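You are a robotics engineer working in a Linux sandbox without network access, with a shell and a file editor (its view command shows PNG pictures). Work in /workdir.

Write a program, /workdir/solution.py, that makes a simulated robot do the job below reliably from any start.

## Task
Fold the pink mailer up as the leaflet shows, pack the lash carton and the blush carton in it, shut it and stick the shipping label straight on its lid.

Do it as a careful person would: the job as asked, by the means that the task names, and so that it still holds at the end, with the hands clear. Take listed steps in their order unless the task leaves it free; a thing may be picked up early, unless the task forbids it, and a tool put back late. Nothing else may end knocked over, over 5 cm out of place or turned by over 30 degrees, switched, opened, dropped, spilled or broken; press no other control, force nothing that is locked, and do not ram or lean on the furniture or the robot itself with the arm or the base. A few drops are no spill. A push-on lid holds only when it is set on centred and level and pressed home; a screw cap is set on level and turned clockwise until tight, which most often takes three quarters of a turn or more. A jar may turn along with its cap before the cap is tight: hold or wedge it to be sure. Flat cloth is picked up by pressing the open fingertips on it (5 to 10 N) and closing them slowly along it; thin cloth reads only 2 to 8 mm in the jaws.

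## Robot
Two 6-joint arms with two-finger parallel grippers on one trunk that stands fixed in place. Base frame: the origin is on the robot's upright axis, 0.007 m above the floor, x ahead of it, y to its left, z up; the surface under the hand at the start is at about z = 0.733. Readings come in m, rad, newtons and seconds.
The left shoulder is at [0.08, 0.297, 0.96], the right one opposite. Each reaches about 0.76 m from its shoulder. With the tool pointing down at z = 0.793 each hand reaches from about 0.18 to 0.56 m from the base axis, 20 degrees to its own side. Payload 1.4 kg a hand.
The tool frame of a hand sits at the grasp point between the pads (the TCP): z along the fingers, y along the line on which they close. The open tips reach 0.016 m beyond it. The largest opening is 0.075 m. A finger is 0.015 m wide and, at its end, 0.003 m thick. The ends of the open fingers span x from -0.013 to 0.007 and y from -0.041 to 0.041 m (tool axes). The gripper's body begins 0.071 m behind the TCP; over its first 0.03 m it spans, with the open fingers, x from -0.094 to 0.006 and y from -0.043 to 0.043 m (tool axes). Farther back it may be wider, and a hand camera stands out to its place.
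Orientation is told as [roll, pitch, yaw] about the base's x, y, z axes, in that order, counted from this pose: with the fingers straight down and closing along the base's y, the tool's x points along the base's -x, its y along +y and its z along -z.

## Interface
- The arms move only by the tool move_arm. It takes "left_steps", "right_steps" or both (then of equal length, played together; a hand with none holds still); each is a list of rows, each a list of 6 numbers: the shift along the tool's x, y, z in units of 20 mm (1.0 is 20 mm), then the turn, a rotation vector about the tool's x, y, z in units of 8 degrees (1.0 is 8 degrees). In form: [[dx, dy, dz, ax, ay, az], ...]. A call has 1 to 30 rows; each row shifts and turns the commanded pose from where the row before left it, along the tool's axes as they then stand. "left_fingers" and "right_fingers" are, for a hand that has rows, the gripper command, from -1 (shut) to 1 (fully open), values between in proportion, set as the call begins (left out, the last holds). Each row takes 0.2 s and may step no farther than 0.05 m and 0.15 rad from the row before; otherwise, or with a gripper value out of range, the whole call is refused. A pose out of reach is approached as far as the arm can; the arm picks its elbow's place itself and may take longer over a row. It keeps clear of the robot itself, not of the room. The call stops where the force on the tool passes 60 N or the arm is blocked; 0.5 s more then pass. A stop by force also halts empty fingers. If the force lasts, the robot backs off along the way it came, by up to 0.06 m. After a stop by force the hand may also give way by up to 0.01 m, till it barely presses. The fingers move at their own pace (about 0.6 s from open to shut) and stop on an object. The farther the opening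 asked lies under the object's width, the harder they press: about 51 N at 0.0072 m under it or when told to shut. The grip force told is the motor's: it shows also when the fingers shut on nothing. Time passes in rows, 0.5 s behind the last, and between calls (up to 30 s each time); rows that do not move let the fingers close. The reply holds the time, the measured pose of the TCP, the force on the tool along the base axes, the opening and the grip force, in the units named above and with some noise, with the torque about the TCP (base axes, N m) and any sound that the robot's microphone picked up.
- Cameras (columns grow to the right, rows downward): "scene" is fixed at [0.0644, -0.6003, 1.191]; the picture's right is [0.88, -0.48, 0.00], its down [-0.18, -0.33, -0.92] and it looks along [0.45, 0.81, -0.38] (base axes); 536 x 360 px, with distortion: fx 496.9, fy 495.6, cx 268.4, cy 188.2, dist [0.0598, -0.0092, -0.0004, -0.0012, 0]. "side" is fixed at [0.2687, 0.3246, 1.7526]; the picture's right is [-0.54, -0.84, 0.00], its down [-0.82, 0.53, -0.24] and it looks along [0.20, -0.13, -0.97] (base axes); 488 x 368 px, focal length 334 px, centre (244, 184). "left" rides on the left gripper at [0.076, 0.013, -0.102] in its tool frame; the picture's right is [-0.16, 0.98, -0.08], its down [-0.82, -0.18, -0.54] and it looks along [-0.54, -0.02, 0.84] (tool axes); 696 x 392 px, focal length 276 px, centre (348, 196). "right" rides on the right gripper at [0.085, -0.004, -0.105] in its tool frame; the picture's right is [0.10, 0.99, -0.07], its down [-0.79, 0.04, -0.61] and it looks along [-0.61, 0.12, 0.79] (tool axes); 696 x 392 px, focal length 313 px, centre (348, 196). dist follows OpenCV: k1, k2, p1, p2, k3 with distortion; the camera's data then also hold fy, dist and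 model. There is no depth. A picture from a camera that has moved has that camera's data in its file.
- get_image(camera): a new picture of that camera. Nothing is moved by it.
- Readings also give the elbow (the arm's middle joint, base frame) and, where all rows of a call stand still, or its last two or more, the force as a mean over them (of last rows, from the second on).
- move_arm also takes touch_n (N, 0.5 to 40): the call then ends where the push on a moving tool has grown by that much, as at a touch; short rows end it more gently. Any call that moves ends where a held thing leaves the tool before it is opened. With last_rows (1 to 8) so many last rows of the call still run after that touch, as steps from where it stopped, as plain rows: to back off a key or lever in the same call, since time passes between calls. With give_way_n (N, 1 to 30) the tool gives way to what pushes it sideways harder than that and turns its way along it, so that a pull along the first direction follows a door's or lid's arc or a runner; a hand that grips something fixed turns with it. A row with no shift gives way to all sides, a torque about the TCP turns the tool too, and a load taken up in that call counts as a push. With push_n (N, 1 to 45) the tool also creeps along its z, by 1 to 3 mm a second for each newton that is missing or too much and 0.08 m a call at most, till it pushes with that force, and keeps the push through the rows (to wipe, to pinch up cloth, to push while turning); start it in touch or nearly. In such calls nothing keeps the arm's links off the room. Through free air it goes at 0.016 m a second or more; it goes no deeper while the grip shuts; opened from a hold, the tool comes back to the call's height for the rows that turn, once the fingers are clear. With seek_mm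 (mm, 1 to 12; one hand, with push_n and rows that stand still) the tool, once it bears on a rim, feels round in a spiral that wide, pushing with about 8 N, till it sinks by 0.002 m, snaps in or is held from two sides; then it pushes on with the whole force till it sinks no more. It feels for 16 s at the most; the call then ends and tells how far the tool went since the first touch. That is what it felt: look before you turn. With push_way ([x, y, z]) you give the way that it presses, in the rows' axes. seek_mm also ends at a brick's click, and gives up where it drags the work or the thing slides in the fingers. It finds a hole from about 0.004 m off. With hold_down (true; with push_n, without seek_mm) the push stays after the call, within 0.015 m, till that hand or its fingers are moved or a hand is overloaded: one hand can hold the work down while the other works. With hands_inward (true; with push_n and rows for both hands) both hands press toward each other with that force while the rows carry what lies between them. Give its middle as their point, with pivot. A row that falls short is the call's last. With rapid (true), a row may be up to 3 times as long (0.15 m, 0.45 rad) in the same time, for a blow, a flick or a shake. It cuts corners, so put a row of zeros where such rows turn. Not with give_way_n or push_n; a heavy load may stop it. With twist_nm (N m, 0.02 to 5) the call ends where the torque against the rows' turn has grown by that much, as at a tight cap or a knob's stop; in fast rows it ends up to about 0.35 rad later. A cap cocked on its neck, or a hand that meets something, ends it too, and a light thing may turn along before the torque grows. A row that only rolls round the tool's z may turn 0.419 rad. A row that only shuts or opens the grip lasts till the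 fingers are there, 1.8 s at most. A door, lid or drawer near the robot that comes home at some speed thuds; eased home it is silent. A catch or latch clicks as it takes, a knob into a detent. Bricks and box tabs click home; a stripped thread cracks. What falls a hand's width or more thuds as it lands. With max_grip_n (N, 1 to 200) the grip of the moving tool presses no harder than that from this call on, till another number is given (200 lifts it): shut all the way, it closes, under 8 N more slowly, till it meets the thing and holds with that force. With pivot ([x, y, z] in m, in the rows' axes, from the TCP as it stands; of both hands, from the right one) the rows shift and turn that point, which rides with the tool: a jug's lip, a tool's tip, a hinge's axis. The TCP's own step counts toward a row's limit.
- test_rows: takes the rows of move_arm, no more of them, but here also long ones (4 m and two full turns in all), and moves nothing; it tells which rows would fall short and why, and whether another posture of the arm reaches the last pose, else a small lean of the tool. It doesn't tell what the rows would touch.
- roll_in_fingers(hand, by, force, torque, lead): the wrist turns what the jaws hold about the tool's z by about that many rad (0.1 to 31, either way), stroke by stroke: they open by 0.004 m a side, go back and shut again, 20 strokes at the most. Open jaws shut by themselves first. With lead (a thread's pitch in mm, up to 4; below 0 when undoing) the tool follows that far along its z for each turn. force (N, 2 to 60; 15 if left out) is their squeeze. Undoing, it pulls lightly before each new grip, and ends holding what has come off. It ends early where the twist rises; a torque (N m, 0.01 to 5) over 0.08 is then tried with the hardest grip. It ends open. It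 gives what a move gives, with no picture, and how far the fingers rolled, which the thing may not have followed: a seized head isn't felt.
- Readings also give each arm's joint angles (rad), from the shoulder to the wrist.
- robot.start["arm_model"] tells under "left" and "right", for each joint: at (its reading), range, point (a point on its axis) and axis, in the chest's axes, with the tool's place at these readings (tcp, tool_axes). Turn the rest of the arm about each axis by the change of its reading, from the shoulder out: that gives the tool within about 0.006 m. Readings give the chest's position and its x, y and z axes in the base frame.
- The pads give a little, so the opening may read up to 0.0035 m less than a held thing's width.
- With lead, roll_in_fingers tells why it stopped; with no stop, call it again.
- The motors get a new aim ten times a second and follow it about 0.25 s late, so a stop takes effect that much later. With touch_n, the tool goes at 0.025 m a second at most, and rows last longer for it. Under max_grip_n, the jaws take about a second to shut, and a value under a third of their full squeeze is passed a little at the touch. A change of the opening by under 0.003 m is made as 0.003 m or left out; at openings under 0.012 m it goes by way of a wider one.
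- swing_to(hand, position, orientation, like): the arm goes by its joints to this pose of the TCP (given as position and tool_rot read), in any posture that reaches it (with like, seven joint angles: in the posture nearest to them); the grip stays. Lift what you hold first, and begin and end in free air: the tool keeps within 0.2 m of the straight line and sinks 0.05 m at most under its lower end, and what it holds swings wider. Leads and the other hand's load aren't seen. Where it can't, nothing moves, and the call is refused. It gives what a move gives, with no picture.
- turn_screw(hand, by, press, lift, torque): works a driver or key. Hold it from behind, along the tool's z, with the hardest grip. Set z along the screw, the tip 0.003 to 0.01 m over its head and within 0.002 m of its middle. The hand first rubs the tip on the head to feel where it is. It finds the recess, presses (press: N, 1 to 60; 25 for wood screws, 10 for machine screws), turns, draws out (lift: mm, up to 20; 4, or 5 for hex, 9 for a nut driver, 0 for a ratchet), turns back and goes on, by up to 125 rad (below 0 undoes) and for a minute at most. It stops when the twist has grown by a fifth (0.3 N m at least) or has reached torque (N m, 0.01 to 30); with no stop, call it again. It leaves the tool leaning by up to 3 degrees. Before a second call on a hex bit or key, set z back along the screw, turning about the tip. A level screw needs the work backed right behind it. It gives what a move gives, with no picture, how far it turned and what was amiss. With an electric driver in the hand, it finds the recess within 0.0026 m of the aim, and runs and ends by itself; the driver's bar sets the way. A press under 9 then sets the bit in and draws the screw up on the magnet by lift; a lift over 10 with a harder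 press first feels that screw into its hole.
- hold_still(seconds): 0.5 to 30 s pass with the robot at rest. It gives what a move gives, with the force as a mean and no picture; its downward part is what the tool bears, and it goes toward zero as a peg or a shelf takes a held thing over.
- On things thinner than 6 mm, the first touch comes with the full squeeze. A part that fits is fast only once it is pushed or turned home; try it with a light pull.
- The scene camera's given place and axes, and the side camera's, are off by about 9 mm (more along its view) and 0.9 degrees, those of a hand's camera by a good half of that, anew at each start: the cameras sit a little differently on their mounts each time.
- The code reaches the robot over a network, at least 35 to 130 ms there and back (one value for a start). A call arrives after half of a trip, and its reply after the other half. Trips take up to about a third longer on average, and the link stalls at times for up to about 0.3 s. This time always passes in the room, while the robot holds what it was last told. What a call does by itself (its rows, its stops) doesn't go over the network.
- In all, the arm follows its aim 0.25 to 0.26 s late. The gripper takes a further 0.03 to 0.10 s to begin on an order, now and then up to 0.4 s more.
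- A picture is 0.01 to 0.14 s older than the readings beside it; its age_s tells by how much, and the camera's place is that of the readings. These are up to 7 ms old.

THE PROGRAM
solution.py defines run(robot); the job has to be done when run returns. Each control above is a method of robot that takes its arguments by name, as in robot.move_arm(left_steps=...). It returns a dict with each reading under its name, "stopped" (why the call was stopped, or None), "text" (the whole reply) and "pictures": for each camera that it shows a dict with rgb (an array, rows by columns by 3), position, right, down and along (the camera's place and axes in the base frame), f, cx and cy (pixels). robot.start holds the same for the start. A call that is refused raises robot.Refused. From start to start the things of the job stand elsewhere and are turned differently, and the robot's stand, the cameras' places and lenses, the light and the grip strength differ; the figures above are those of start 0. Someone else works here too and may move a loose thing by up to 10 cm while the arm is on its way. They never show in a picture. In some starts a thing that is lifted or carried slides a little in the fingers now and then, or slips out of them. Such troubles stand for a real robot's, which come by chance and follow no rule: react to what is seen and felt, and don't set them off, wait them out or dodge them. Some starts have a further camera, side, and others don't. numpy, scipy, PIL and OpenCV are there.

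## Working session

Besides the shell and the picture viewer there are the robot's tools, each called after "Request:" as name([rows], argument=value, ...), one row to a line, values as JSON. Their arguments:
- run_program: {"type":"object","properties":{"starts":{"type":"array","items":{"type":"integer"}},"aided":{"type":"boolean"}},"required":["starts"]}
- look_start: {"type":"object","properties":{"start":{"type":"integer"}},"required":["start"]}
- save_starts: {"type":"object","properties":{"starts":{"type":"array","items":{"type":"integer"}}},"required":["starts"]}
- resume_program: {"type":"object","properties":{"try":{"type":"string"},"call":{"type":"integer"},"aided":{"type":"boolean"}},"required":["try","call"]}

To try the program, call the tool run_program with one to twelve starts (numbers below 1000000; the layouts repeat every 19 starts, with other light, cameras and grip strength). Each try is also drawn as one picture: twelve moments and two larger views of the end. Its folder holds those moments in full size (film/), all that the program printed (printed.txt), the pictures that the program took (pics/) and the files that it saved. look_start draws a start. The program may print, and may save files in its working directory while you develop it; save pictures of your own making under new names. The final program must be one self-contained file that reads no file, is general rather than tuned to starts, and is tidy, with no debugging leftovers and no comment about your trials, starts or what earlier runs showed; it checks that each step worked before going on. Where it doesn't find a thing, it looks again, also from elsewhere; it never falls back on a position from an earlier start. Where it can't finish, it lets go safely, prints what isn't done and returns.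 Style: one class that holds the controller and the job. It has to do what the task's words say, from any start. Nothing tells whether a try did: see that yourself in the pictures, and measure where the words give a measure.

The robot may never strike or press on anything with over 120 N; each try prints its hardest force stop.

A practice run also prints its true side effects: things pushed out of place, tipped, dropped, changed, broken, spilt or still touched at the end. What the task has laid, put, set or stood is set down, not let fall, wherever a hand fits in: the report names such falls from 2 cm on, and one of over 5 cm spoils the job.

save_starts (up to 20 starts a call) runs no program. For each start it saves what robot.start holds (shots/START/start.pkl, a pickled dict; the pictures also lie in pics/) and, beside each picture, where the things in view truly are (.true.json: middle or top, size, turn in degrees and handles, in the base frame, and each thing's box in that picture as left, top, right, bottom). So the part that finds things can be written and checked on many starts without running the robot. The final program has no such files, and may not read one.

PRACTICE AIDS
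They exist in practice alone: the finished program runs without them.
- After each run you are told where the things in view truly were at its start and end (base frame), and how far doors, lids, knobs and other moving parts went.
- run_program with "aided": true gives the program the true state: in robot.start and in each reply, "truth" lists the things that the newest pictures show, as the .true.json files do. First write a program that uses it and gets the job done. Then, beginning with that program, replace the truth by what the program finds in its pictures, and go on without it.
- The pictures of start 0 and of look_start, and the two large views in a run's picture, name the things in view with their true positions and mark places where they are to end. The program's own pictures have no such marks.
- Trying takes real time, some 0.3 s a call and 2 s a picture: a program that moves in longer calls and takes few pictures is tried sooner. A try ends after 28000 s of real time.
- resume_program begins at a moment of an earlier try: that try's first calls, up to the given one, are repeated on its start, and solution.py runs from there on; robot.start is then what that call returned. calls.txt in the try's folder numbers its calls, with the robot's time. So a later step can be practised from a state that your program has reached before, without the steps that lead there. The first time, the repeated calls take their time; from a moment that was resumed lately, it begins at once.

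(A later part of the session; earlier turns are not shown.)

```bash
cd /workdir && python3 - <<'E'
p='src/c_track.py'; s=open(p).read()
s=s[:s.index("    def fit_mailer")]+'''    def fit_mailer(self, views, names, widely=False):
        """Fits the mailer's pose and the named creases to the views; gives the share of it that they contradict."""
        start = self.box
        guess = np.r_[0, 0, 0, [self.angles[name] for name in names]]
        ranges = [range(-120, 121, 30)] * 2 + [range(-180, 181, 30)] + [
            range(*SWING.get(name.split()[-1], (0, 101)), 4) for name in names]

        def unpack(x):
            angles = {**self.angles, **dict(zip(names, x[3:]))}
            angles.update({side + " top": angles[side + " inner"] for side in SIDE})
            return start @ level_pose(x[0], x[1], 0, x[2] / 120), angles

        def cost(x):
            pink, other, length = self.agreement(views, *unpack(x))
            return (other - pink) / O('rw', 8) - length + O('pw', 0.5) * np.abs(x - guess)[3:].clip(0, 30).sum()

        def scan(x, indices, stride=1):
            grid = list(product(*(ranges[index][::stride] for index in indices)))
            trials = np.tile(x, (len(grid) + 1, 1))
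            trials[1:, indices] = grid
            return min(trials, key=cost)

        def polish(x, count, step):
            simplex = x[:count] + step * np.r_[np.zeros((1, count)), np.eye(count)]
            fit = minimize(lambda part: cost(np.r_[part, x[count:]]), x[:count], method="Nelder-Mead",
                           options=dict(initial_simplex=simplex, xatol=0.7, fatol=3, maxfev=30 * count))
            return np.r_[fit.x, x[count:]]

        x = polish(polish(scan(guess, [0, 1, 2]) if widely else guess, 3, 25), 3, -6)
        for pair in (("left outer", "left inner"), ("right outer", "right inner"), ("back", "lid"), ("lid", "tuck")):
            if set(pair) <= set(names):
                x = scan(x, [3 + names.index(name) for name in pair], 3)
        for step in (4, -4, 2):
            for index in range(3, len(x)):
                x = scan(x, [index])
            x = polish(x, len(x), step)
        self.box, angles = unpack(x)
        self.angles.update(angles)
        pink, other, _ = self.agreement(views, self.box, angles)
        return (other + 500) / (pink + other + 1)

    def stand_by(self, hand):
        """A path point beside the mailer from which the hand's camera sees all of it."""
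        side = SIDE[hand]
        place = np.clip(self.box[0, 3] - 10, 380, 440), np.clip(self.box[1, 3], -100, 200) + 200 * side, self.table + 150
        return spot(BASE, place, aimed(slant(20, -65 * side), slant(90, 150 * side)))

    def locate(self, hands=(), expected=None):
        """Measures the mailer's pose and some creases, given with their expected angles, after hands have stood by.

        Where that doesn't explain the pictures, it searches widely and for all creases.
        """
        if hands:
            self.move(fingers=dict.fromkeys(hands, 0), speed=220, **{hand: [self.stand_by(hand)] for hand in hands})
        self.angles.update(expected or {})
        views = [self.evidence(self.look(camera)) for camera in self.colours]
        doubt = self.fit_mailer(views, list(expected or {})); seen(self, doubt, expected)
        if doubt > 0.08:
            doubt = self.fit_mailer(views, self.loose_creases(), widely=True); seen(self, doubt, self.loose_creases())
        if doubt > 0.15:
            raise RuntimeError("the mailer was lost from sight")

    def loose_creases(self):
        """The creases that the rolled sides don't hold."""
        return [name for name in list(PANELS)[1:] if "top" not in name and ("wing" in name or name.split()[0] not in self.rolled)
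                and not (self.rolled and name in ("front", "back"))]
'''
s=s.replace("""        results = []
""","""        sums = np.zeros(3)
""").replace("""            results.append((covered.clip(0).sum(), -covered.clip(None, 0).sum(), length))
        return np.array(results)""","""        return sums""").replace("""            covered = view["pink"][cover > 0] * (2 * view["pixel"])**2
""","""            covered = view["pink"][cover > 0] * (2 * view["pixel"])**2
            sums[:2] += covered.clip(0).sum(), -covered.clip(None, 0).sum()
""").replace("            length = 0\n","").replace("                length = -(found","                sums[2] -= (found").replace("For each view: the pink area and the other area that the mailer would cover, and the length of its edges seen.","The pink area and the other area that the mailer would cover in the views, and the length of its edges seen.")
s=s.replace("""            for polygon, near in zip(np.int32(8 * pixels.clip(-9e3, 9e3) - 4).reshape(-1, 8, 2), depth.reshape(-1, 8).min(1)):""","""            for polygon in np.int32(8 * project(view, corners)[0].clip(-9e3, 9e3) - 4).reshape(-1, 8, 2):""").replace("            pixels, depth = project(view, corners)\n","")
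s=s.replace("half","arms")
open(p,'w').write(s)
p='src/a_head.py'; s=open(p).read()
s=s.replace("import re\n","import re\nfrom itertools import product\n")
s=s.replace('''

def turn(axis''','''
# How far the creases that don't stay within 0 to 100 degrees may be found bent.
SWING = {"ear": (-56, 101), "lid": (-52, 93), "wing": (-12, 113), "tuck": (-12, 113)}


def turn(axis''',1)
open(p,'w').write(s)
p='src/e_fold.py'; s=open(p).read()
s=s.replace('''    def stand_by(self, hand, y=-10):
        return self.near(hand, (-200, y, 150), slant(20, 25), slant(90, -120))

''','')
open(p,'w').write(s)
s=open('t66.py').read().replace("j.fit_mailer(W,{k:RANGE(k) for k in free})","j.fit_mailer(W,free,opt.get('wide'))").replace("neg{100*r[:,1].sum()/r[:,0].sum():.0f}% {r[:,2].round()}","neg{100*r:.0f}%").replace("    for g in G:\n","    for g in G:\n        if len(true_angles(g[0]['T']))<16: continue\n")
open('t66.py','w').write(s)
E
./b.sh 99; export OMP_NUM_THREADS=1; python3 t66.py; for o in rw=4 rw=16 eb=2.5 g0=.1 g0=.6 ; do echo $o $(python3 t66.py $o | tail -1); done
```

```text
4_start22 368 [-0 0 -0] b90:-1 l1:+2 lw93:-12 neg3% 1.0s
4_start22 395 [-2 -0 0] b89:-4 l1:+6 t44:-5 neg7% 1.4s
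4_start22 419 [-0 -1 0] b90:-2 l80:+13 t98:-15 neg4% 1.4s
3_start22 167 [-5 1 -0] b84:+0 l-33:+0 ro44:+1 neg3% 1.2s
3_start22 186 [-4 1 -0] b86:-1 l-33:+2 rt54:-4 ri49:+1 neg2% 1.4s
3_start28 156 [-2 -4 1] b88:-4 l-34:+6 neg5% 0.9s
0_start26 119 [-1 10 13] b76:-5 l1:+6 f64:-33 neg12% 1.5s
0_start26 130 [-4 4 -2] b82:-0 l8:+2 neg2% 1.1s
0_start26 142 [-1 4 0] b94:+2 l-0:-1 lw-14:-0 neg3% 1.2s
0_start26 172 [ 1 3 -0] b92:+7 l4:-10 rbe58:+1 rw67:+0 neg4% 1.4s
9_start21 135 [ 1 2 -4] b67:+5 l21:-8 neg3% 1.0s
8_start19 127 [ 1 -2 3] b78:-14 l1:+29 f69:-2 neg5% 1.3s
8_start19 146 [-2 1 -1] b88:-4 l-2:+8 f93:-24 rfe-36:+36 neg3% 1.6s
8_start19 172 [-5 -2 -0] b89:-4 l0:+5 neg4% 1.1s
8_start19 193 [ 4 -1 1] b90:+2 l-1:-1 f80:-14 rbe85:-14 rt35:-34 neg4% 1.7s
8_start19 202 [-2 -1 -5] b90:-2 l-1:+3 neg4% 1.1s
8_start19 246 [ 1 -2 -0] b90:+0 l-1:-0 lt30:-29 neg4% 1.4s
8_start19 254 [-0 -1 0] b90:-17 l-1:+4 neg11% 1.2s
8_start19 269 [1 0 0] b75:-3 l-1:+3 f67:+9 neg8% 1.4s
45 rms [1.9 2.2 2.4] angles median/90% [ 1.6 12.9]
rw=4 45 rms [1.9 3.3 1.3] angles median/90% [ 1.7 12.3]
rw=16 45 rms [2. 1.5 1.3] angles median/90% [1.6 7.9]
eb=2.5 45 rms [2.1 1.6 1.3] angles median/90% [ 1.5 10.5]
g0=.1 45 rms [2. 1.5 1.3] angles median/90% [1.4 7.8]
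g0=.6 45 rms [2.7 8.3 2.7] angles median/90% [ 1.6 15.9]
```

```bash
cd /workdir && wc -l src/*.py dev/*.py && cat build.sh b.sh && cat src/a_head.py
```

```text
   402 src/a_head.py
   151 src/b_core.py
   142 src/c_calib.py
   185 src/c_see.py
   116 src/c_track.py
    97 src/d_plan.py
   268 src/e_fold.py
    69 src/f_lid.py
    84 src/f_pack.py
    45 src/g_label.py
    58 dev/base0.py
    12 dev/chain.py
   104 dev/devlib.py
    15 dev/e1.py
    54 dev/e10.py
    64 dev/e10_v4.py
    30 dev/e11.py
    19 dev/e12.py
     6 dev/e13.py
    12 dev/e14.py
    21 dev/e15.py
     9 dev/e16.py
    24 dev/e17.py
    20 dev/e18.py
    21 dev/e19.py
    20 dev/e2.py
     4 dev/e20.py
    10 dev/e21.py
    16 dev/e22.py
    37 dev/e3.py
    29 dev/e4.py
    27 dev/e5.py
    17 dev/e6.py
    23 dev/e7.py
    27 dev/e8.py
    19 dev/e9.py
   201 dev/e_fold_old.py
   208 dev/e_fold_v2.py
   227 dev/e_fold_v3.py
   281 dev/e_fold_v4.py
    29 dev/kin.py
     1 dev/none.py
    57 dev/vis0.py
     9 dev/x.py
  3270 total
#!/bin/bash
# build.sh exp.py : dev build ; build.sh : final
cd /workdir
if [ -n "$1" ]; then cat src/[a-y]_*.py dev/devlib.py $@ > solution.py; echo "K=${K:-99}" >> solution.py; cat src/[a-y]_*.py dev/devlib.py > lib.py; else cat src/*.py > solution.py; fi
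python3 -m py_compile solution.py
#!/bin/bash
# b.sh K : dev build that runs K steps
cd /workdir; K=$1 ./build.sh dev/e10.py dev/chain.py
"""Folds a roll-end mailer with two arms, packs two cartons in it, shuts it and labels it.

Lengths are in mm, forces in N and angles in rad unless a name or comment says degrees.
A pose is a 4x4 matrix. The mailer's frame lies on the table under the middle of its floor,
with x toward a side wall, y toward the lid and z up.
"""
import re
from itertools import product

import cv2
import numpy as np
from scipy import ndimage
from scipy.optimize import least_squares, minimize
from scipy.spatial.transform import Rotation

DEG = np.pi / 180
SIDE = {"left": 1, "right": -1}
OTHER = {"left": "right", "right": "left"}

# The arm: each joint's axis, the link behind it, its range, its motor's stiffness in N mm / rad,
# and how far it gives, unseen by the motor, for each rad that the motor gives.
AXES = (2, 1, 1, 1, 0, 2)
LINKS = np.array([[20, 0, 0], [0, 0, 264], [245, 0, 60], [0, 0, -74], [0, 0, 0], [-44, 0, -166.3]])
LOW = np.array([-2.58, -1.536, -1.536, -3.107, -1.536, -2.059])
HIGH = np.array([2.58, 2.059, 1.483, -0.035, 1.536, 2.059])
STIFFNESS = np.array([80, 80, 80, 10, 10, 10]) * 1e3
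GIVE = np.array([0.24, 0.11, 0.04, 0.12, 0.08, 0.1])
DOWN = np.diag([-1.0, 1.0, -1.0])
TIP = np.array([0.0, 0.0, 16.0])
BASE = np.eye(4)
SLACK = np.zeros((2, 3))

# The arm's shape as rows of balls: the frame that carries a row, its first and last ball (x, y, z, radius), its count.
SHAPE = [(frame, np.linspace(first, last, count)) for frame, first, last, count in (
    (6, (0, 0, 10, 6), (-8, 0, -50, 16), 5), (6, (-12, 0, -4, 6), (-79, 0, -55, 10), 5),
    (6, (-85, -35, -67, 11), (-85, 35, -67, 11), 4), (6, (-5, -35, -67, 11), (-5, 35, -67, 11), 4),
    (6, (-45, -33, -67, 13), (-45, 33, -67, 13), 3), (6, (-44, 0, -100, 30), (-44, 0, -166, 33), 4),
    (6, (92, 0, -115, 20), (92, 0, -115, 20), 1), (6, (65, 0, -112, 8), (0, 0, -108, 8), 4),
    (3, (20, 0, -74, 34), (64, 0, -74, 36), 3), (3, (0, -20, 0, 33), (0, 20, 0, 33), 2),
    (2, (0, 0, 40, 45), (205, 0, 60, 35), 6))]

# Poses of the left hand for calibrating on the blank: x, y, height over the table, roll, pitch, yaw.
SURVEY = ((280, 170, 200, 0, 6, -20), (330, 200, 130, -30, 0, -10), (400, 230, 140, 0, -20, -80),
          (470, 230, 130, 15, 15, -105), (370, 230, 160, -5, 5, -65), (400, 150, 140, -20, -25, 10),
          (300, 160, 130, -10, 18, 25))

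# Poses for looking round the table, given in the same way.
ROUNDS = ((400, 380, 200, 0, -25, 0), (270, 400, 195, 0, 8, 20), (420, 200, 200, 0, -30, -20),
          (370, 440, 190, 0, -20, 50), (300, 200, 195, 0, 0, -20))

# The label, how high it lies on its feeder, and the cartons' usual sizes.
LABEL = np.array([(30, -42.5, 0), (30, 42.5, 0), (-30, 42.5, 0), (-30, -42.5, 0)])
FEEDER_HEIGHT = 75
FEEDER_TOP = ((-35, 5), (35, 5), (35, 65), (-35, 65))
CARTONS = {"lash": np.array([96, 45]), "blush": np.array([52, 52])}
CARTON_HEIGHT = 17.5

# The mailer's die cut.
CARD = 2.7
LID_TOP = 64.2
HALF_OUTLINE = np.array([
    (12, -119.5), (95, -119.5), (95, -117.5), (123, -115.5), (147, -101.5), (147, -62.5), (144, -58),
    (161.3, -58), (161.3, -53.6), (168, -53.6), (229, -51.3), (229, -40), (231.5, -38), (231.5, -20),
    (229, -18), (229, 18), (231.5, 20), (231.5, 38), (229, 40), (229, 51.3), (168, 53.6), (161.3, 53.6),
    (161.3, 58), (144, 58), (147, 62.5), (147, 101.5), (123, 115.5), (95, 117.5), (91, 119.4), (87.2, 122),
    (98, 124.5), (110, 131.5), (121, 142.5), (131, 155), (140.3, 170), (140.3, 205), (87.2, 222.5),
    (87.2, 229.2), (82, 229.2), (82, 266), (80.5, 273.7), (76.1, 280.1), (69.7, 284.5), (62, 286)])
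OUTLINE = np.r_[HALF_OUTLINE, HALF_OUTLINE[::-1] * [-1, 1], [(-9, -113), (-4, -109), (4, -109), (9, -113)]]
OUTLINE = np.c_[OUTLINE, np.full(len(OUTLINE), CARD)]
HUB = np.array([0, 45, 0])

# Where the right hand passes lower than the feeder's top while it folds its side.
RIGHT_SWEEP = ((300, -125, 0), (335, -34, 0), (320, 56, 0), (275, 175, 0))

# Nooks of the outline that face each other: a fingertip's seat in the one and in the other (x, y, way out in degrees).
NOOKS = [((-114, 124, 166), (114, 124, 14))]
for far_nook in ((154, 65, 45), (114, 124, 14), (89, 230, 37)):
    NOOKS += [((-154, -65, -135), far_nook), ((154, -65, -45), (-far_nook[0], far_nook[1], 180 - far_nook[2]))]

# Its panels: the one it hangs on, the way from there, how far out its crease lies, and its corners on the blank.
PANELS = {
    "floor": (None, (0, 0), 0, [(-98.2, -56.5), (98.2, -56.5), (98.2, 56.5), (-98.2, 56.5)]),
    "front": ("floor", (0, -1), 56.5, [(95, -56.5), (-95, -56.5), (-95, -119.4), (95, -119.4)]),
    "back": ("floor", (0, 1), 56.5, [(-95, 56.5), (95, 56.5), (95, 119.4), (-95, 119.4)]),
    "lid": ("back", (0, 1), 119.4, [(-87.2, 119.4), (87.2, 119.4), (87.2, 229.2), (-87.2, 229.2)]),
    "tuck": ("lid", (0, 1), 229.2, [(-82, 229.2), (82, 229.2), (82, 270), (76, 281), (66, 286),
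                                    (-66, 286), (-76, 281), (-82, 270)]),
    **{f"{side} {name}": (parent.format(side), (-sign, 0), crease, [(-sign * x, y) for x, y in corners])
       for side, sign in SIDE.items() for name, parent, crease, corners in (
           ("front ear", "front", 95, [(95, -59.5), (95, -117.5), (123, -115.5), (147, -101.5), (147, -62.5)]),
           ("back ear", "back", 95, [(95, 59.5), (95, 117.5), (123, 115.5), (147, 101.5), (147, 62.5)]),
           ("outer", "floor", 98.2, [(98.2, -58), (98.2, 58), (161.3, 58), (161.3, -58)]),
           ("top", "{} outer", 161.3, [(161.3, -53.6), (161.3, 53.6), (168, 53.6), (168, -53.6)]),
           ("inner", "{} top", 168, [(168, -53.6), (168, 53.6), (229, 51.3), (229, -51.3)]),
           ("wing", "lid", 87.2, [(87.2, 222.5), (87.2, 122), (98, 124.5), (110, 131.5), (121, 142.5),
                                  (131, 155), (140.3, 170), (140.3, 205)]))}}

# How far the creases that don't stay within 0 to 100 degrees may be found bent.
SWING = {"ear": (-56, 101), "lid": (-52, 93), "wing": (-12, 113), "tuck": (-12, 113)}


def turn(axis, angle):
    """Rotation matrix about the x, y or z axis (0, 1, 2)."""
    c, s = np.cos(angle), np.sin(angle)
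    i, j = (axis + 1) % 3, (axis + 2) % 3
    rot = np.eye(3)
    rot[i, i], rot[i, j], rot[j, i], rot[j, j] = c, -s, s, c
    return rot


def from_rotvec(vec):
    return cv2.Rodrigues(np.array(vec, float))[0]


def to_rotvec(rot):
    return Rotation.from_matrix(rot).as_rotvec()


def pose(place=(0, 0, 0), rot=None):
    out = np.eye(4)
    out[:3, 3] = place
    if rot is not None:
        out[:3, :3] = rot
    return out


def nudge(six):
    """The small pose given by a shift and a rotation vector."""
    return pose(six[:3], from_rotvec(six[3:]))


def level_pose(x, y, z, yaw):
    return pose((x, y, z), turn(2, yaw))


def yaw_of(frame):
    return np.arctan2(frame[1, 0], frame[0, 0])


def invert(frame):
    return pose(-frame[:3, :3].T @ frame[:3, 3], frame[:3, :3].T)


def carry(frame, points):
    return np.asarray(points, float) @ frame[:3, :3].T + frame[:3, 3]


def between(a, b, share):
    spin = to_rotvec(a[:3, :3].T @ b[:3, :3])
    return pose(a[:3, 3] + share * (b[:3, 3] - a[:3, 3]), a[:3, :3] @ from_rotvec(share * spin))


def unit(vec):
    vec = np.asarray(vec, float)
    return vec / (np.linalg.norm(vec, axis=-1, keepdims=True) + 1e-12)


def wrap(angle, period=2 * np.pi):
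    return (angle + period / 2) % period - period / 2


def hand_rot(roll, pitch, yaw):
    """A hand's orientation from angles in degrees, counted from fingers down and closing along y."""
    return turn(2, yaw * DEG) @ turn(1, pitch * DEG) @ turn(0, roll * DEG) @ DOWN


def slant(lean, heading):
    """The direction that leans from straight down toward a heading, both in degrees."""
    return turn(2, heading * DEG) @ [np.sin(lean * DEG), 0, -np.cos(lean * DEG)]


def aimed(along, camera):
    """A hand's orientation from the way its fingers point and the side on which its camera stands."""
    along = unit(along)
    closing = unit(np.cross(along, camera))
    return np.array([np.cross(closing, along), closing, along]).T


def spot(frame, place, rot, push=(0, 0, 0), at=None):
    """A point of a path, given in a frame: the fingertips' pose, and their force and torque for a push at a point."""
    torque = np.zeros(3) if at is None else np.cross(np.subtract(at, place), push)
    return frame @ pose(place, rot), np.array([push, torque]) @ frame[:3, :3].T


def folded(angles):
    """For each panel, the pose that takes it from the flat blank to where the creases' angles (degrees) put it."""
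    frames = {"floor": BASE}
    for name, (parent, way, crease, _) in PANELS.items():
        if parent:
            rot = from_rotvec(np.array([way[1], -way[0], 0]) * angles.get(name, 0) * DEG)
            hinge = np.array([way[0] * crease, way[1] * crease, CARD / 2])
            frames[name] = frames[parent] @ pose(hinge - rot @ hinge, rot)
    return frames


def arm_frames(hand, joints):
    """The frames at the six joints, each turned by its joint, and then the tool's."""
    place, rot, frames = np.array([60.0, 300 * SIDE[hand], 960]), np.eye(3), []
    for axis, angle, link in zip(AXES, joints, LINKS):
        rot = rot @ turn(axis, angle)
        frames.append(pose(place, rot))
        place = place + rot @ link
    return frames + [pose(place, rot @ DOWN)]


def arm_joints(hand, tool):
    """The joint angles for a tool pose, and how far they are from their limits (below 0: out of reach)."""
    rot = tool[:3, :3] @ DOWN
    wrist = tool[:3, 3] - rot @ LINKS[5] - [60, 300 * SIDE[hand], 960]
    yaw = np.arctan2(wrist[1], wrist[0])
    rest = turn(2, -yaw) @ rot
    pitch = np.arctan2(rest[0, 2], rest[2, 2])
    out, up = np.hypot(wrist[0], wrist[1]) - 20 + 74 * np.sin(pitch), wrist[2] + 74 * np.cos(pitch)
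    span, upper, fore = np.hypot(out, up), 264, np.hypot(245, 60)
    shoulder = np.arctan2(out, up) - np.arccos(np.clip((upper**2 + span**2 - fore**2) / (2 * upper * span), -1, 1))
    elbow = np.arccos(np.clip((span**2 - upper**2 - fore**2) / (2 * upper * fore), -1, 1)) - np.arctan2(245, 60)
    joints = np.array([yaw, shoulder, elbow, pitch - shoulder - elbow,
                       -np.arcsin(np.clip(rest[1, 2], -1, 1)), np.arctan2(rest[1, 0], rest[1, 1])])
    return joints, min((joints - LOW).min(), (HIGH - joints).min(), (upper + fore - span) / 100)


def within_reach(hand, tip, joints):
    """The fingertip pose nearest to tip that the arm can take from these joint angles; it gives up orientation first."""
    if arm_joints(hand, tip @ pose(-TIP))[1] >= 0.07:
        return tip

    def misfit(x):
        gap = invert(tip) @ arm_frames(hand, x)[6] @ pose(TIP)
        return np.r_[gap[:3, 3], 30 * to_rotvec(gap[:3, :3])]

    low, high = np.r_[LOW[:2] + 0.07, -1.0, LOW[3:] + 0.07], HIGH - 0.07
    fit = least_squares(misfit, np.clip(joints, low + 0.01, high - 0.01), bounds=(low, high), max_nfev=20, ftol=1e-3)
    return arm_frames(hand, fit.x)[6] @ pose(TIP)


def arm_balls(frames):
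    """Balls (x, y, z, radius) that fill the hand and the forearm."""
    return np.concatenate([np.c_[carry(frames[index], row[:, :3]), row[:, 3]] for index, row in SHAPE])


def ball_gap(some, others):
    return (np.linalg.norm(some[:, None, :3] - others[:, :3], axis=2) - some[:, None, 3] - others[:, 3]).min()


def block_gap(balls, frame, half):
    """How far the nearest of the balls is from a block, given by its middle's frame and half its size."""
    beyond = np.abs(carry(invert(frame), balls[:, :3])) - half
    return (np.linalg.norm(np.maximum(beyond, 0), axis=1) + np.minimum(beyond.max(1), 0) - balls[:, 3]).min()


def body_gap(frames):
    """How far the hand is from where the robot's own guard stops it in front of the shoulders."""
    guard = np.c_[carry(frames[6], [(-32, 0, -67), (82, 0, -120), (-44, 0, -185)]), [93, 45, 45]]
    upper_arm = np.c_[np.linspace(frames[0][:3, 3] - [0, 0, 60], frames[2][:3, 3], 8), np.full(8, 30)]
    return min(block_gap(guard, pose((0, 0, 829)), (138, 440, 21)), ball_gap(guard[:2], upper_arm))


def joint_torques(frames, point, force, torque=None):
    """The torque about each joint of a force and a torque that act at a point of the hand."""
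    places = np.array([f[:3, 3] for f in frames[:6]])
    axes = np.array([f[:3, axis] for f, axis in zip(frames, AXES)])
    return np.cross(axes, point - places) @ force + (0 if torque is None else axes @ torque)


def true_tool(hand, joints, errors):
    """The tool's pose, given the joints' zero errors (6), the give of elbow and wrist (3) and a shift (3)."""
    frames = arm_frames(hand, joints)
    sag = joint_torques(frames, carry(frames[6], (-44, 0, -105)), np.array([0, 0, -0.011]))
    tool = arm_frames(hand, joints + errors[:6] + np.r_[0, 0, errors[6:9] * (sag[2:5] - [2.5, 0, 0]), 0])[6]
    tool[:3, 3] += errors[9:12]
    return tool


def camera_pose(picture):
    u, _, v = np.linalg.svd(np.array([picture["right"], picture["down"], picture["along"]]).T)
    return pose(1000 * np.asarray(picture["position"]), u @ v)


def project(view, points, eye=None):
    """Pixels (column, row) and depths of points in a view."""
    local = carry(invert(view["eye"] if eye is None else eye), points)
    depth = np.maximum(local[..., 2], 1)
    u, v = local[..., 0] / depth, local[..., 1] / depth
    if view.get("dist") is not None:
        k1, k2, p1, p2, k3 = view["dist"]
        r = np.minimum(u * u + v * v, 1)
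        gain = 1 + r * (k1 + r * (k2 + r * k3))
        u, v = u * gain + 2 * p1 * u * v + p2 * (r + 2 * u * u), v * gain + p1 * (r + 2 * v * v) + 2 * p2 * u * v
    pixels = np.stack([view["f"] * u + view["cx"] - 0.5, view.get("fy", view["f"]) * v + view["cy"] - 0.5], -1)
    return pixels, local[..., 2]


def in_view(view, pixels, depth, border=3):
    rows, cols = view["rgb"].shape[:2]
    return (depth > 15) & (pixels >= border).all(-1) & (pixels < [cols - 1 - border, rows - 1 - border]).all(-1)


def sample(image, pixels):
    """Interpolated values of an image at a 2-d array of pixels."""
    pixels = np.clip(pixels, -1e4, 1e4).astype(np.float32)
    return cv2.remap(image, pixels[..., 0], pixels[..., 1], cv2.INTER_LINEAR, borderMode=cv2.BORDER_REPLICATE)


def along_edges(corners, step, shortest=8):
    """Points spread along a closed polygon's longer edges, and the edges' directions there."""
    points, ways = [], []
    for a, b in zip(corners, np.roll(corners, -1, 0)):
        length = np.linalg.norm(b - a)
        if length >= shortest:
            count = max(1, int(length / step))
            points += [a + (b - a) * (i + 0.5) / count for i in range(count)]
            ways += [(b - a) / length] * count
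    return np.array(points), np.array(ways)


def on_plane(view, pixels, height):
    """Where the rays through pixels of an undistorted view meet a level plane (x, y)."""
    rays = np.c_[(pixels + 0.5 - [view["cx"], view["cy"]]) / view["f"], np.ones(len(pixels))] @ view["eye"][:3, :3].T
    return view["eye"][:2, 3] + rays[:, :2] * (height - view["eye"][2, 3]) / np.minimum(rays[:, 2:], -0.05)


def match_shape(image, inner, outer, turns=range(0, 360, 4)):
    """Finds where a top view is high in one polygon and low in and around another: x, y, yaw and the mean contrast."""
    best = (-np.inf,)
    for yaw in np.array(turns) * DEG:
        inside, around = (cv2.fillPoly(np.zeros((141, 141), np.float32), [np.int32(
            (np.array(corners)[:, :2] @ turn(2, yaw)[:2, :2].T / 5 + 70)[:, ::-1] * 16)], 1, shift=4)
            for corners in (inner, outer))
        around = cv2.dilate(around, np.ones((9, 9), np.uint8))
        score = cv2.filter2D(np.float32(image), -1, inside - 0.5 * around * (1 - inside), borderType=cv2.BORDER_CONSTANT)
        best = max(best, (score.max() / inside.sum(), *np.unravel_index(score.argmax(), score.shape), yaw))
    contrast, row, col, yaw = best
    return 5 * row, 5 * col - 800, yaw, contrast


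def log_colour(rgb):
    return np.log(cv2.GaussianBlur(rgb.astype(np.float32), (0, 0), 0.7) + 12)


def log_pink(rgb):
    """How pink each pixel is; neither brightness nor a colour cast changes the differences."""
    return log_colour(rgb) @ np.float32([1, -2, 1])


def strongest_step(image, usable, pixels, normals, reach):
    """Where the image falls most steeply along each normal: offsets in pixels and heights of the steps."""
    offsets = np.arange(-reach - 3, reach + 3.01, 0.5)
    lines = pixels[:, None] + offsets[None, :, None] * normals[:, None]
    values, good = sample(image, lines), sample(usable.astype(np.float32), lines) > 0.5
    fall = 0.65 * (values[:, 4:-8] - values[:, 8:-4] + values[:, 5:-7] - values[:, 7:-5])
    index = np.arange(len(fall))
    best = (fall * (good[:, 12:] & good[:, :-12])).argmax(1).clip(1, fall.shape[1] - 2)
    before, peak, after = (fall[index, best + i] for i in (-1, 0, 1))
    fine = ((before - after) / (before + after - 2 * peak - 1e-9) / 4).clip(-0.5, 0.5)
    return offsets[6:-6][best] + fine, peak * (good[index, best] & good[index, best + 12])


def follow_edges(views, place, choose, size, reaches):
    """Fits a model to where the views' images fall off across its edges.

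    place gives the edges' points for size numbers, each in units of its own doubt; choose gives for them and a view
    the outward normals and which points show. reaches tell, round by round, how far to search, in mm.
    Returns the numbers, and for each point in how many views it fitted and in how many it should have.
    """
    numbers = np.zeros(size)
    for reach in reaches:
        points, matches = place(numbers), []
        for view in views:
            pixels, depth = project(view, points)
            normals, shown = choose(view, numbers)
            shown = shown & in_view(view, pixels, depth)
            span = int(np.clip(reach * view["f"] / np.median(depth[shown] if shown.any() else 500), 2, 40))
            offset, height = strongest_step(view["image"], view["usable"], pixels, normals, span)
            found = shown & (height > 0.3)
            shown &= sample(np.float32(view["usable"]), pixels[None])[0] > 0.5
            matches.append((view, found, shown, (pixels + offset[:, None] * normals)[found], normals[found] / max(0.7, span / 5)))

        def misfits(x):
            moved = place(x)
            return [((project(view, moved[found])[0] - targets) * across).sum(1) for view, found, _, targets, across in matches]

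        numbers = least_squares(lambda x: np.concatenate(misfits(x) + [x / 2] * 8), numbers, loss="cauchy", max_nfev=8).x
    fitted = np.zeros(len(points))
    for (_, found, *_), misfit in zip(matches, misfits(numbers)):
        fitted[found] += np.abs(misfit) < 3
    return numbers, fitted, sum(shown | found for _, found, shown, *_ in matches)


def panel_model():
    """The panels' corners (eight each), points along their edges and the points a step on, each with its panel's index."""
    groups = [[], [], []]
    for index, (*_, corners) in enumerate(PANELS.values()):
        points, ways = along_edges(np.array(corners), 12)
        for group, places in zip(groups, ((corners + corners[-1:] * 4)[:8], points, points + 12 * ways)):
            group += [(index, x, y, CARD / 2, 1) for x, y in places]
    return [(np.array(group)[:, 0].astype(int), np.array(group)[:, 1:]) for group in groups]


MODEL = panel_model()
EXTENTS = np.array([np.r_[np.max(c, 0) + np.min(c, 0), np.ptp(c, 0) - 2] / 2 for *_, c in PANELS.values()])
```

```bash
cd /workdir && cat src/b_core.py
```

```text
class MailerJob:
    """The controller of both arms and the job that they do."""

    def __init__(self, robot):
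        self.robot = robot
        self.reading = robot.start
        self.aim = {hand: self.read_tool(hand) for hand in SIDE}
        self.errors = {hand: np.zeros(12) for hand in SIDE}
        self.trim = {hand: np.zeros(6) for hand in SIDE}
        self.goal = {hand: (self.aim[hand] @ pose(TIP), SLACK) for hand in SIDE}
        self.load = {hand: SLACK for hand in SIDE}
        pictures = robot.start["pictures"]
        self.mount = {hand: invert(self.aim[hand]) @ camera_pose(pictures[hand]) for hand in SIDE}
        self.fixed_eye = {name: camera_pose(pictures[name]) for name in pictures if name not in SIDE}
        self.table = 740.0
        self.middle = 0.0
        self.box = self.label = self.corner = None
        self.cartons, self.places = {}, {}
        self.angles = dict.fromkeys(PANELS, 0.0)
        self.heard = []
        self.colours, self.unhidden = {}, {}

    # ---------------------------------------------------------------- readings

    def read_tool(self, hand):
        rot = Rotation.from_euler("xyz", self.reading[hand + "_tool_rot"]).as_matrix() @ DOWN
        return pose(1000 * np.asarray(self.reading[hand + "_position"]), rot)

    def read_joints(self, hand):
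        return arm_joints(hand, self.read_tool(hand))[0]

    def tool(self, hand):
        joints = self.read_joints(hand)
        if self.goal[hand][1].any():
            joints -= GIVE * (arm_joints(hand, self.aim[hand])[0] - self.trim[hand] - joints)
        return true_tool(hand, joints, self.errors[hand])

    def tip(self, hand):
        """The pose of the point midway between the fingertips."""
        return self.tool(hand) @ pose(TIP)

    def opening(self, hand):
        return 1000 * self.reading[hand + "_gripper_width"]

    def force(self, hand):
        return np.asarray(self.reading[hand + "_wrist_force"], float)

    def look(self, camera):
        view = dict(self.robot.get_image(camera=camera)["pictures"][camera], name=camera)
        if camera in SIDE:
            view.update(joints=self.read_joints(camera), eye=self.tool(camera) @ self.mount[camera])
        else:
            view.update(eye=self.fixed_eye[camera])
        return view

    # ---------------------------------------------------------------- motion

    def motor_joints(self, hand, tip):
        """The joint readings at which the fingertips truly have this pose."""
        wanted = tip @ pose(-TIP)
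        target = arm_joints(hand, wanted)[0]
        joints = target
        for _ in range(2):
            joints = joints + target - arm_joints(hand, true_tool(hand, joints, self.errors[hand]))[0]
        return joints

    def command(self, hand, tip, push):
        """The tool pose to ask for, so that the soft arm has its fingertips at tip while they push with push."""
        possible = within_reach(hand, tip, self.read_joints(hand))
        gap = invert(tip) @ possible
        if np.linalg.norm(gap[:3, 3]) > 10 or np.linalg.norm(to_rotvec(gap[:3, :3])) > 0.5:
            raise RuntimeError(f"the {hand} hand can't reach {tip[:3, 3].round()}")
        bent(self, hand, gap)
        joints = self.motor_joints(hand, possible)
        joints += self.trim[hand] + joint_torques(arm_frames(hand, joints), tip[:3, 3], *push) * (1 + GIVE) / STIFFNESS
        return arm_frames(hand, np.clip(joints, LOW + 0.04, HIGH - 0.04))[6]

    def braced(self, hand, tip, push):
        """The path point at which a hand that holds the mailer down meets the other hand's sideways push."""
        here, force = self.goal[hand][0], -0.8 * push[0] * [1, 1, 0]
        twist = np.cross((tip - here)[:3, 3], force) * [0, 0, O('tw', 1) * (self.opening(hand) > 1)]
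        return here, self.load[hand] + [force, twist]

    def move(self, fingers=None, speed=150, squeeze=None, **paths):
        """Takes the hands together through lists of (fingertip pose, push), at most at speed in mm/s.

        A hand that has no list and holds the mailer down pushes back against the other.
        """
        self.load.update({hand: path[-1][1] for hand, path in paths.items()})
        for hand in set(SIDE) - set(paths):
            if self.load[hand][0, 2] < -12 and self.goal[hand][0][2, 3] < self.table + 60:
                paths[hand] = [self.braced(hand, *point) for point in paths[OTHER[hand]]]
        stops = {hand: [] for hand in paths}
        for index in range(max(map(len, paths.values()))):
            goals = {hand: path[min(index, len(path) - 1)] for hand, path in paths.items()}
            count = 1
            for hand, (tip, push) in goals.items():
                step = invert(self.goal[hand][0]) @ tip
                count = max(count, np.linalg.norm(step[:3, 3]) / (0.2 * speed),
                            np.linalg.norm(to_rotvec(step[:3, :3])) / 0.125,
                            np.linalg.norm(push[0] - self.goal[hand][1][0]) / 6)
            count = int(np.ceil(count))
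            for hand, (tip, push) in goals.items():
                start, load = self.goal[hand]
                stops[hand] += [self.command(hand, between(start, tip, i / count), load + (push - load) * i / count)
                                for i in range(1, count + 1)]
                self.goal[hand] = (tip, push)
        options = {hand + "_fingers": width / 37.5 - 1 for hand, width in (fingers or {}).items()}
        self.send(stops, options if squeeze is None else dict(options, max_grip_n=squeeze))

    def send(self, stops, options):
        """Turns commanded tool poses into rows and plays them; a call that ends as the jaws' load gives way goes on."""
        rows, served = {hand: [] for hand in stops}, []
        for index, aims in enumerate(zip(*stops.values())):
            steps = [invert(self.aim[hand]) @ aim for hand, aim in zip(stops, aims)]
            count = int(max(max(np.linalg.norm(s[:3, 3]) / 48, np.linalg.norm(to_rotvec(s[:3, :3])) / 0.147)
                            for s in steps)) + 1
            served += [index] * count
            for hand, aim, step in zip(stops, aims, steps):
                spin = to_rotvec(step[:3, :3]) / count
                rows[hand] += [np.r_[from_rotvec(-i * spin) @ step[:3, 3] / count / 20, spin / (8 * DEG)].tolist()
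                               for i in range(count)]
                self.aim[hand] = aim
        for first in range(0, len(served), 30):
            self.note(self.robot.move_arm(**{h + "_steps": r[first:first + 30] for h, r in rows.items()}, **options))
            why = self.reading["stopped"] or ("out of reach" if "out of reach" in self.reading["text"] else None)
            if why:
                self.aim.update({hand: self.read_tool(hand) for hand in stops})
                slip = re.search(r"row (\d+).*left the tool", why)
                if slip:
                    index = served[first + int(slip[1]) - 1]
                    return self.send({hand: aims[index:] for hand, aims in stops.items()}, options)
                for hand in stops:
                    self.goal[hand], self.trim[hand], self.load[hand] = (self.tip(hand), SLACK), np.zeros(6), SLACK
                raise RuntimeError(f"a move fell short ({why})")

    def note(self, reply):
        self.reading = reply
        self.heard += [line for line in reply["text"].splitlines() if "click" in line or "thud" in line]

    def settle(self, *hands, within=1.0):
        """In free air, corrects the commands for what friction and weight keep the hands from their goals."""
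        for _ in range(3):
            off = [h for h in hands if np.linalg.norm(self.tip(h)[:3, 3] - self.goal[h][0][:3, 3]) > within]
            if not off:
                break
            for hand in off:
                miss = self.motor_joints(hand, self.goal[hand][0]) - self.read_joints(hand)
                self.trim[hand] = np.clip(self.trim[hand] + 0.8 * miss, -0.04, 0.04)
            self.move(**{hand: [self.goal[hand]] for hand in off})
```

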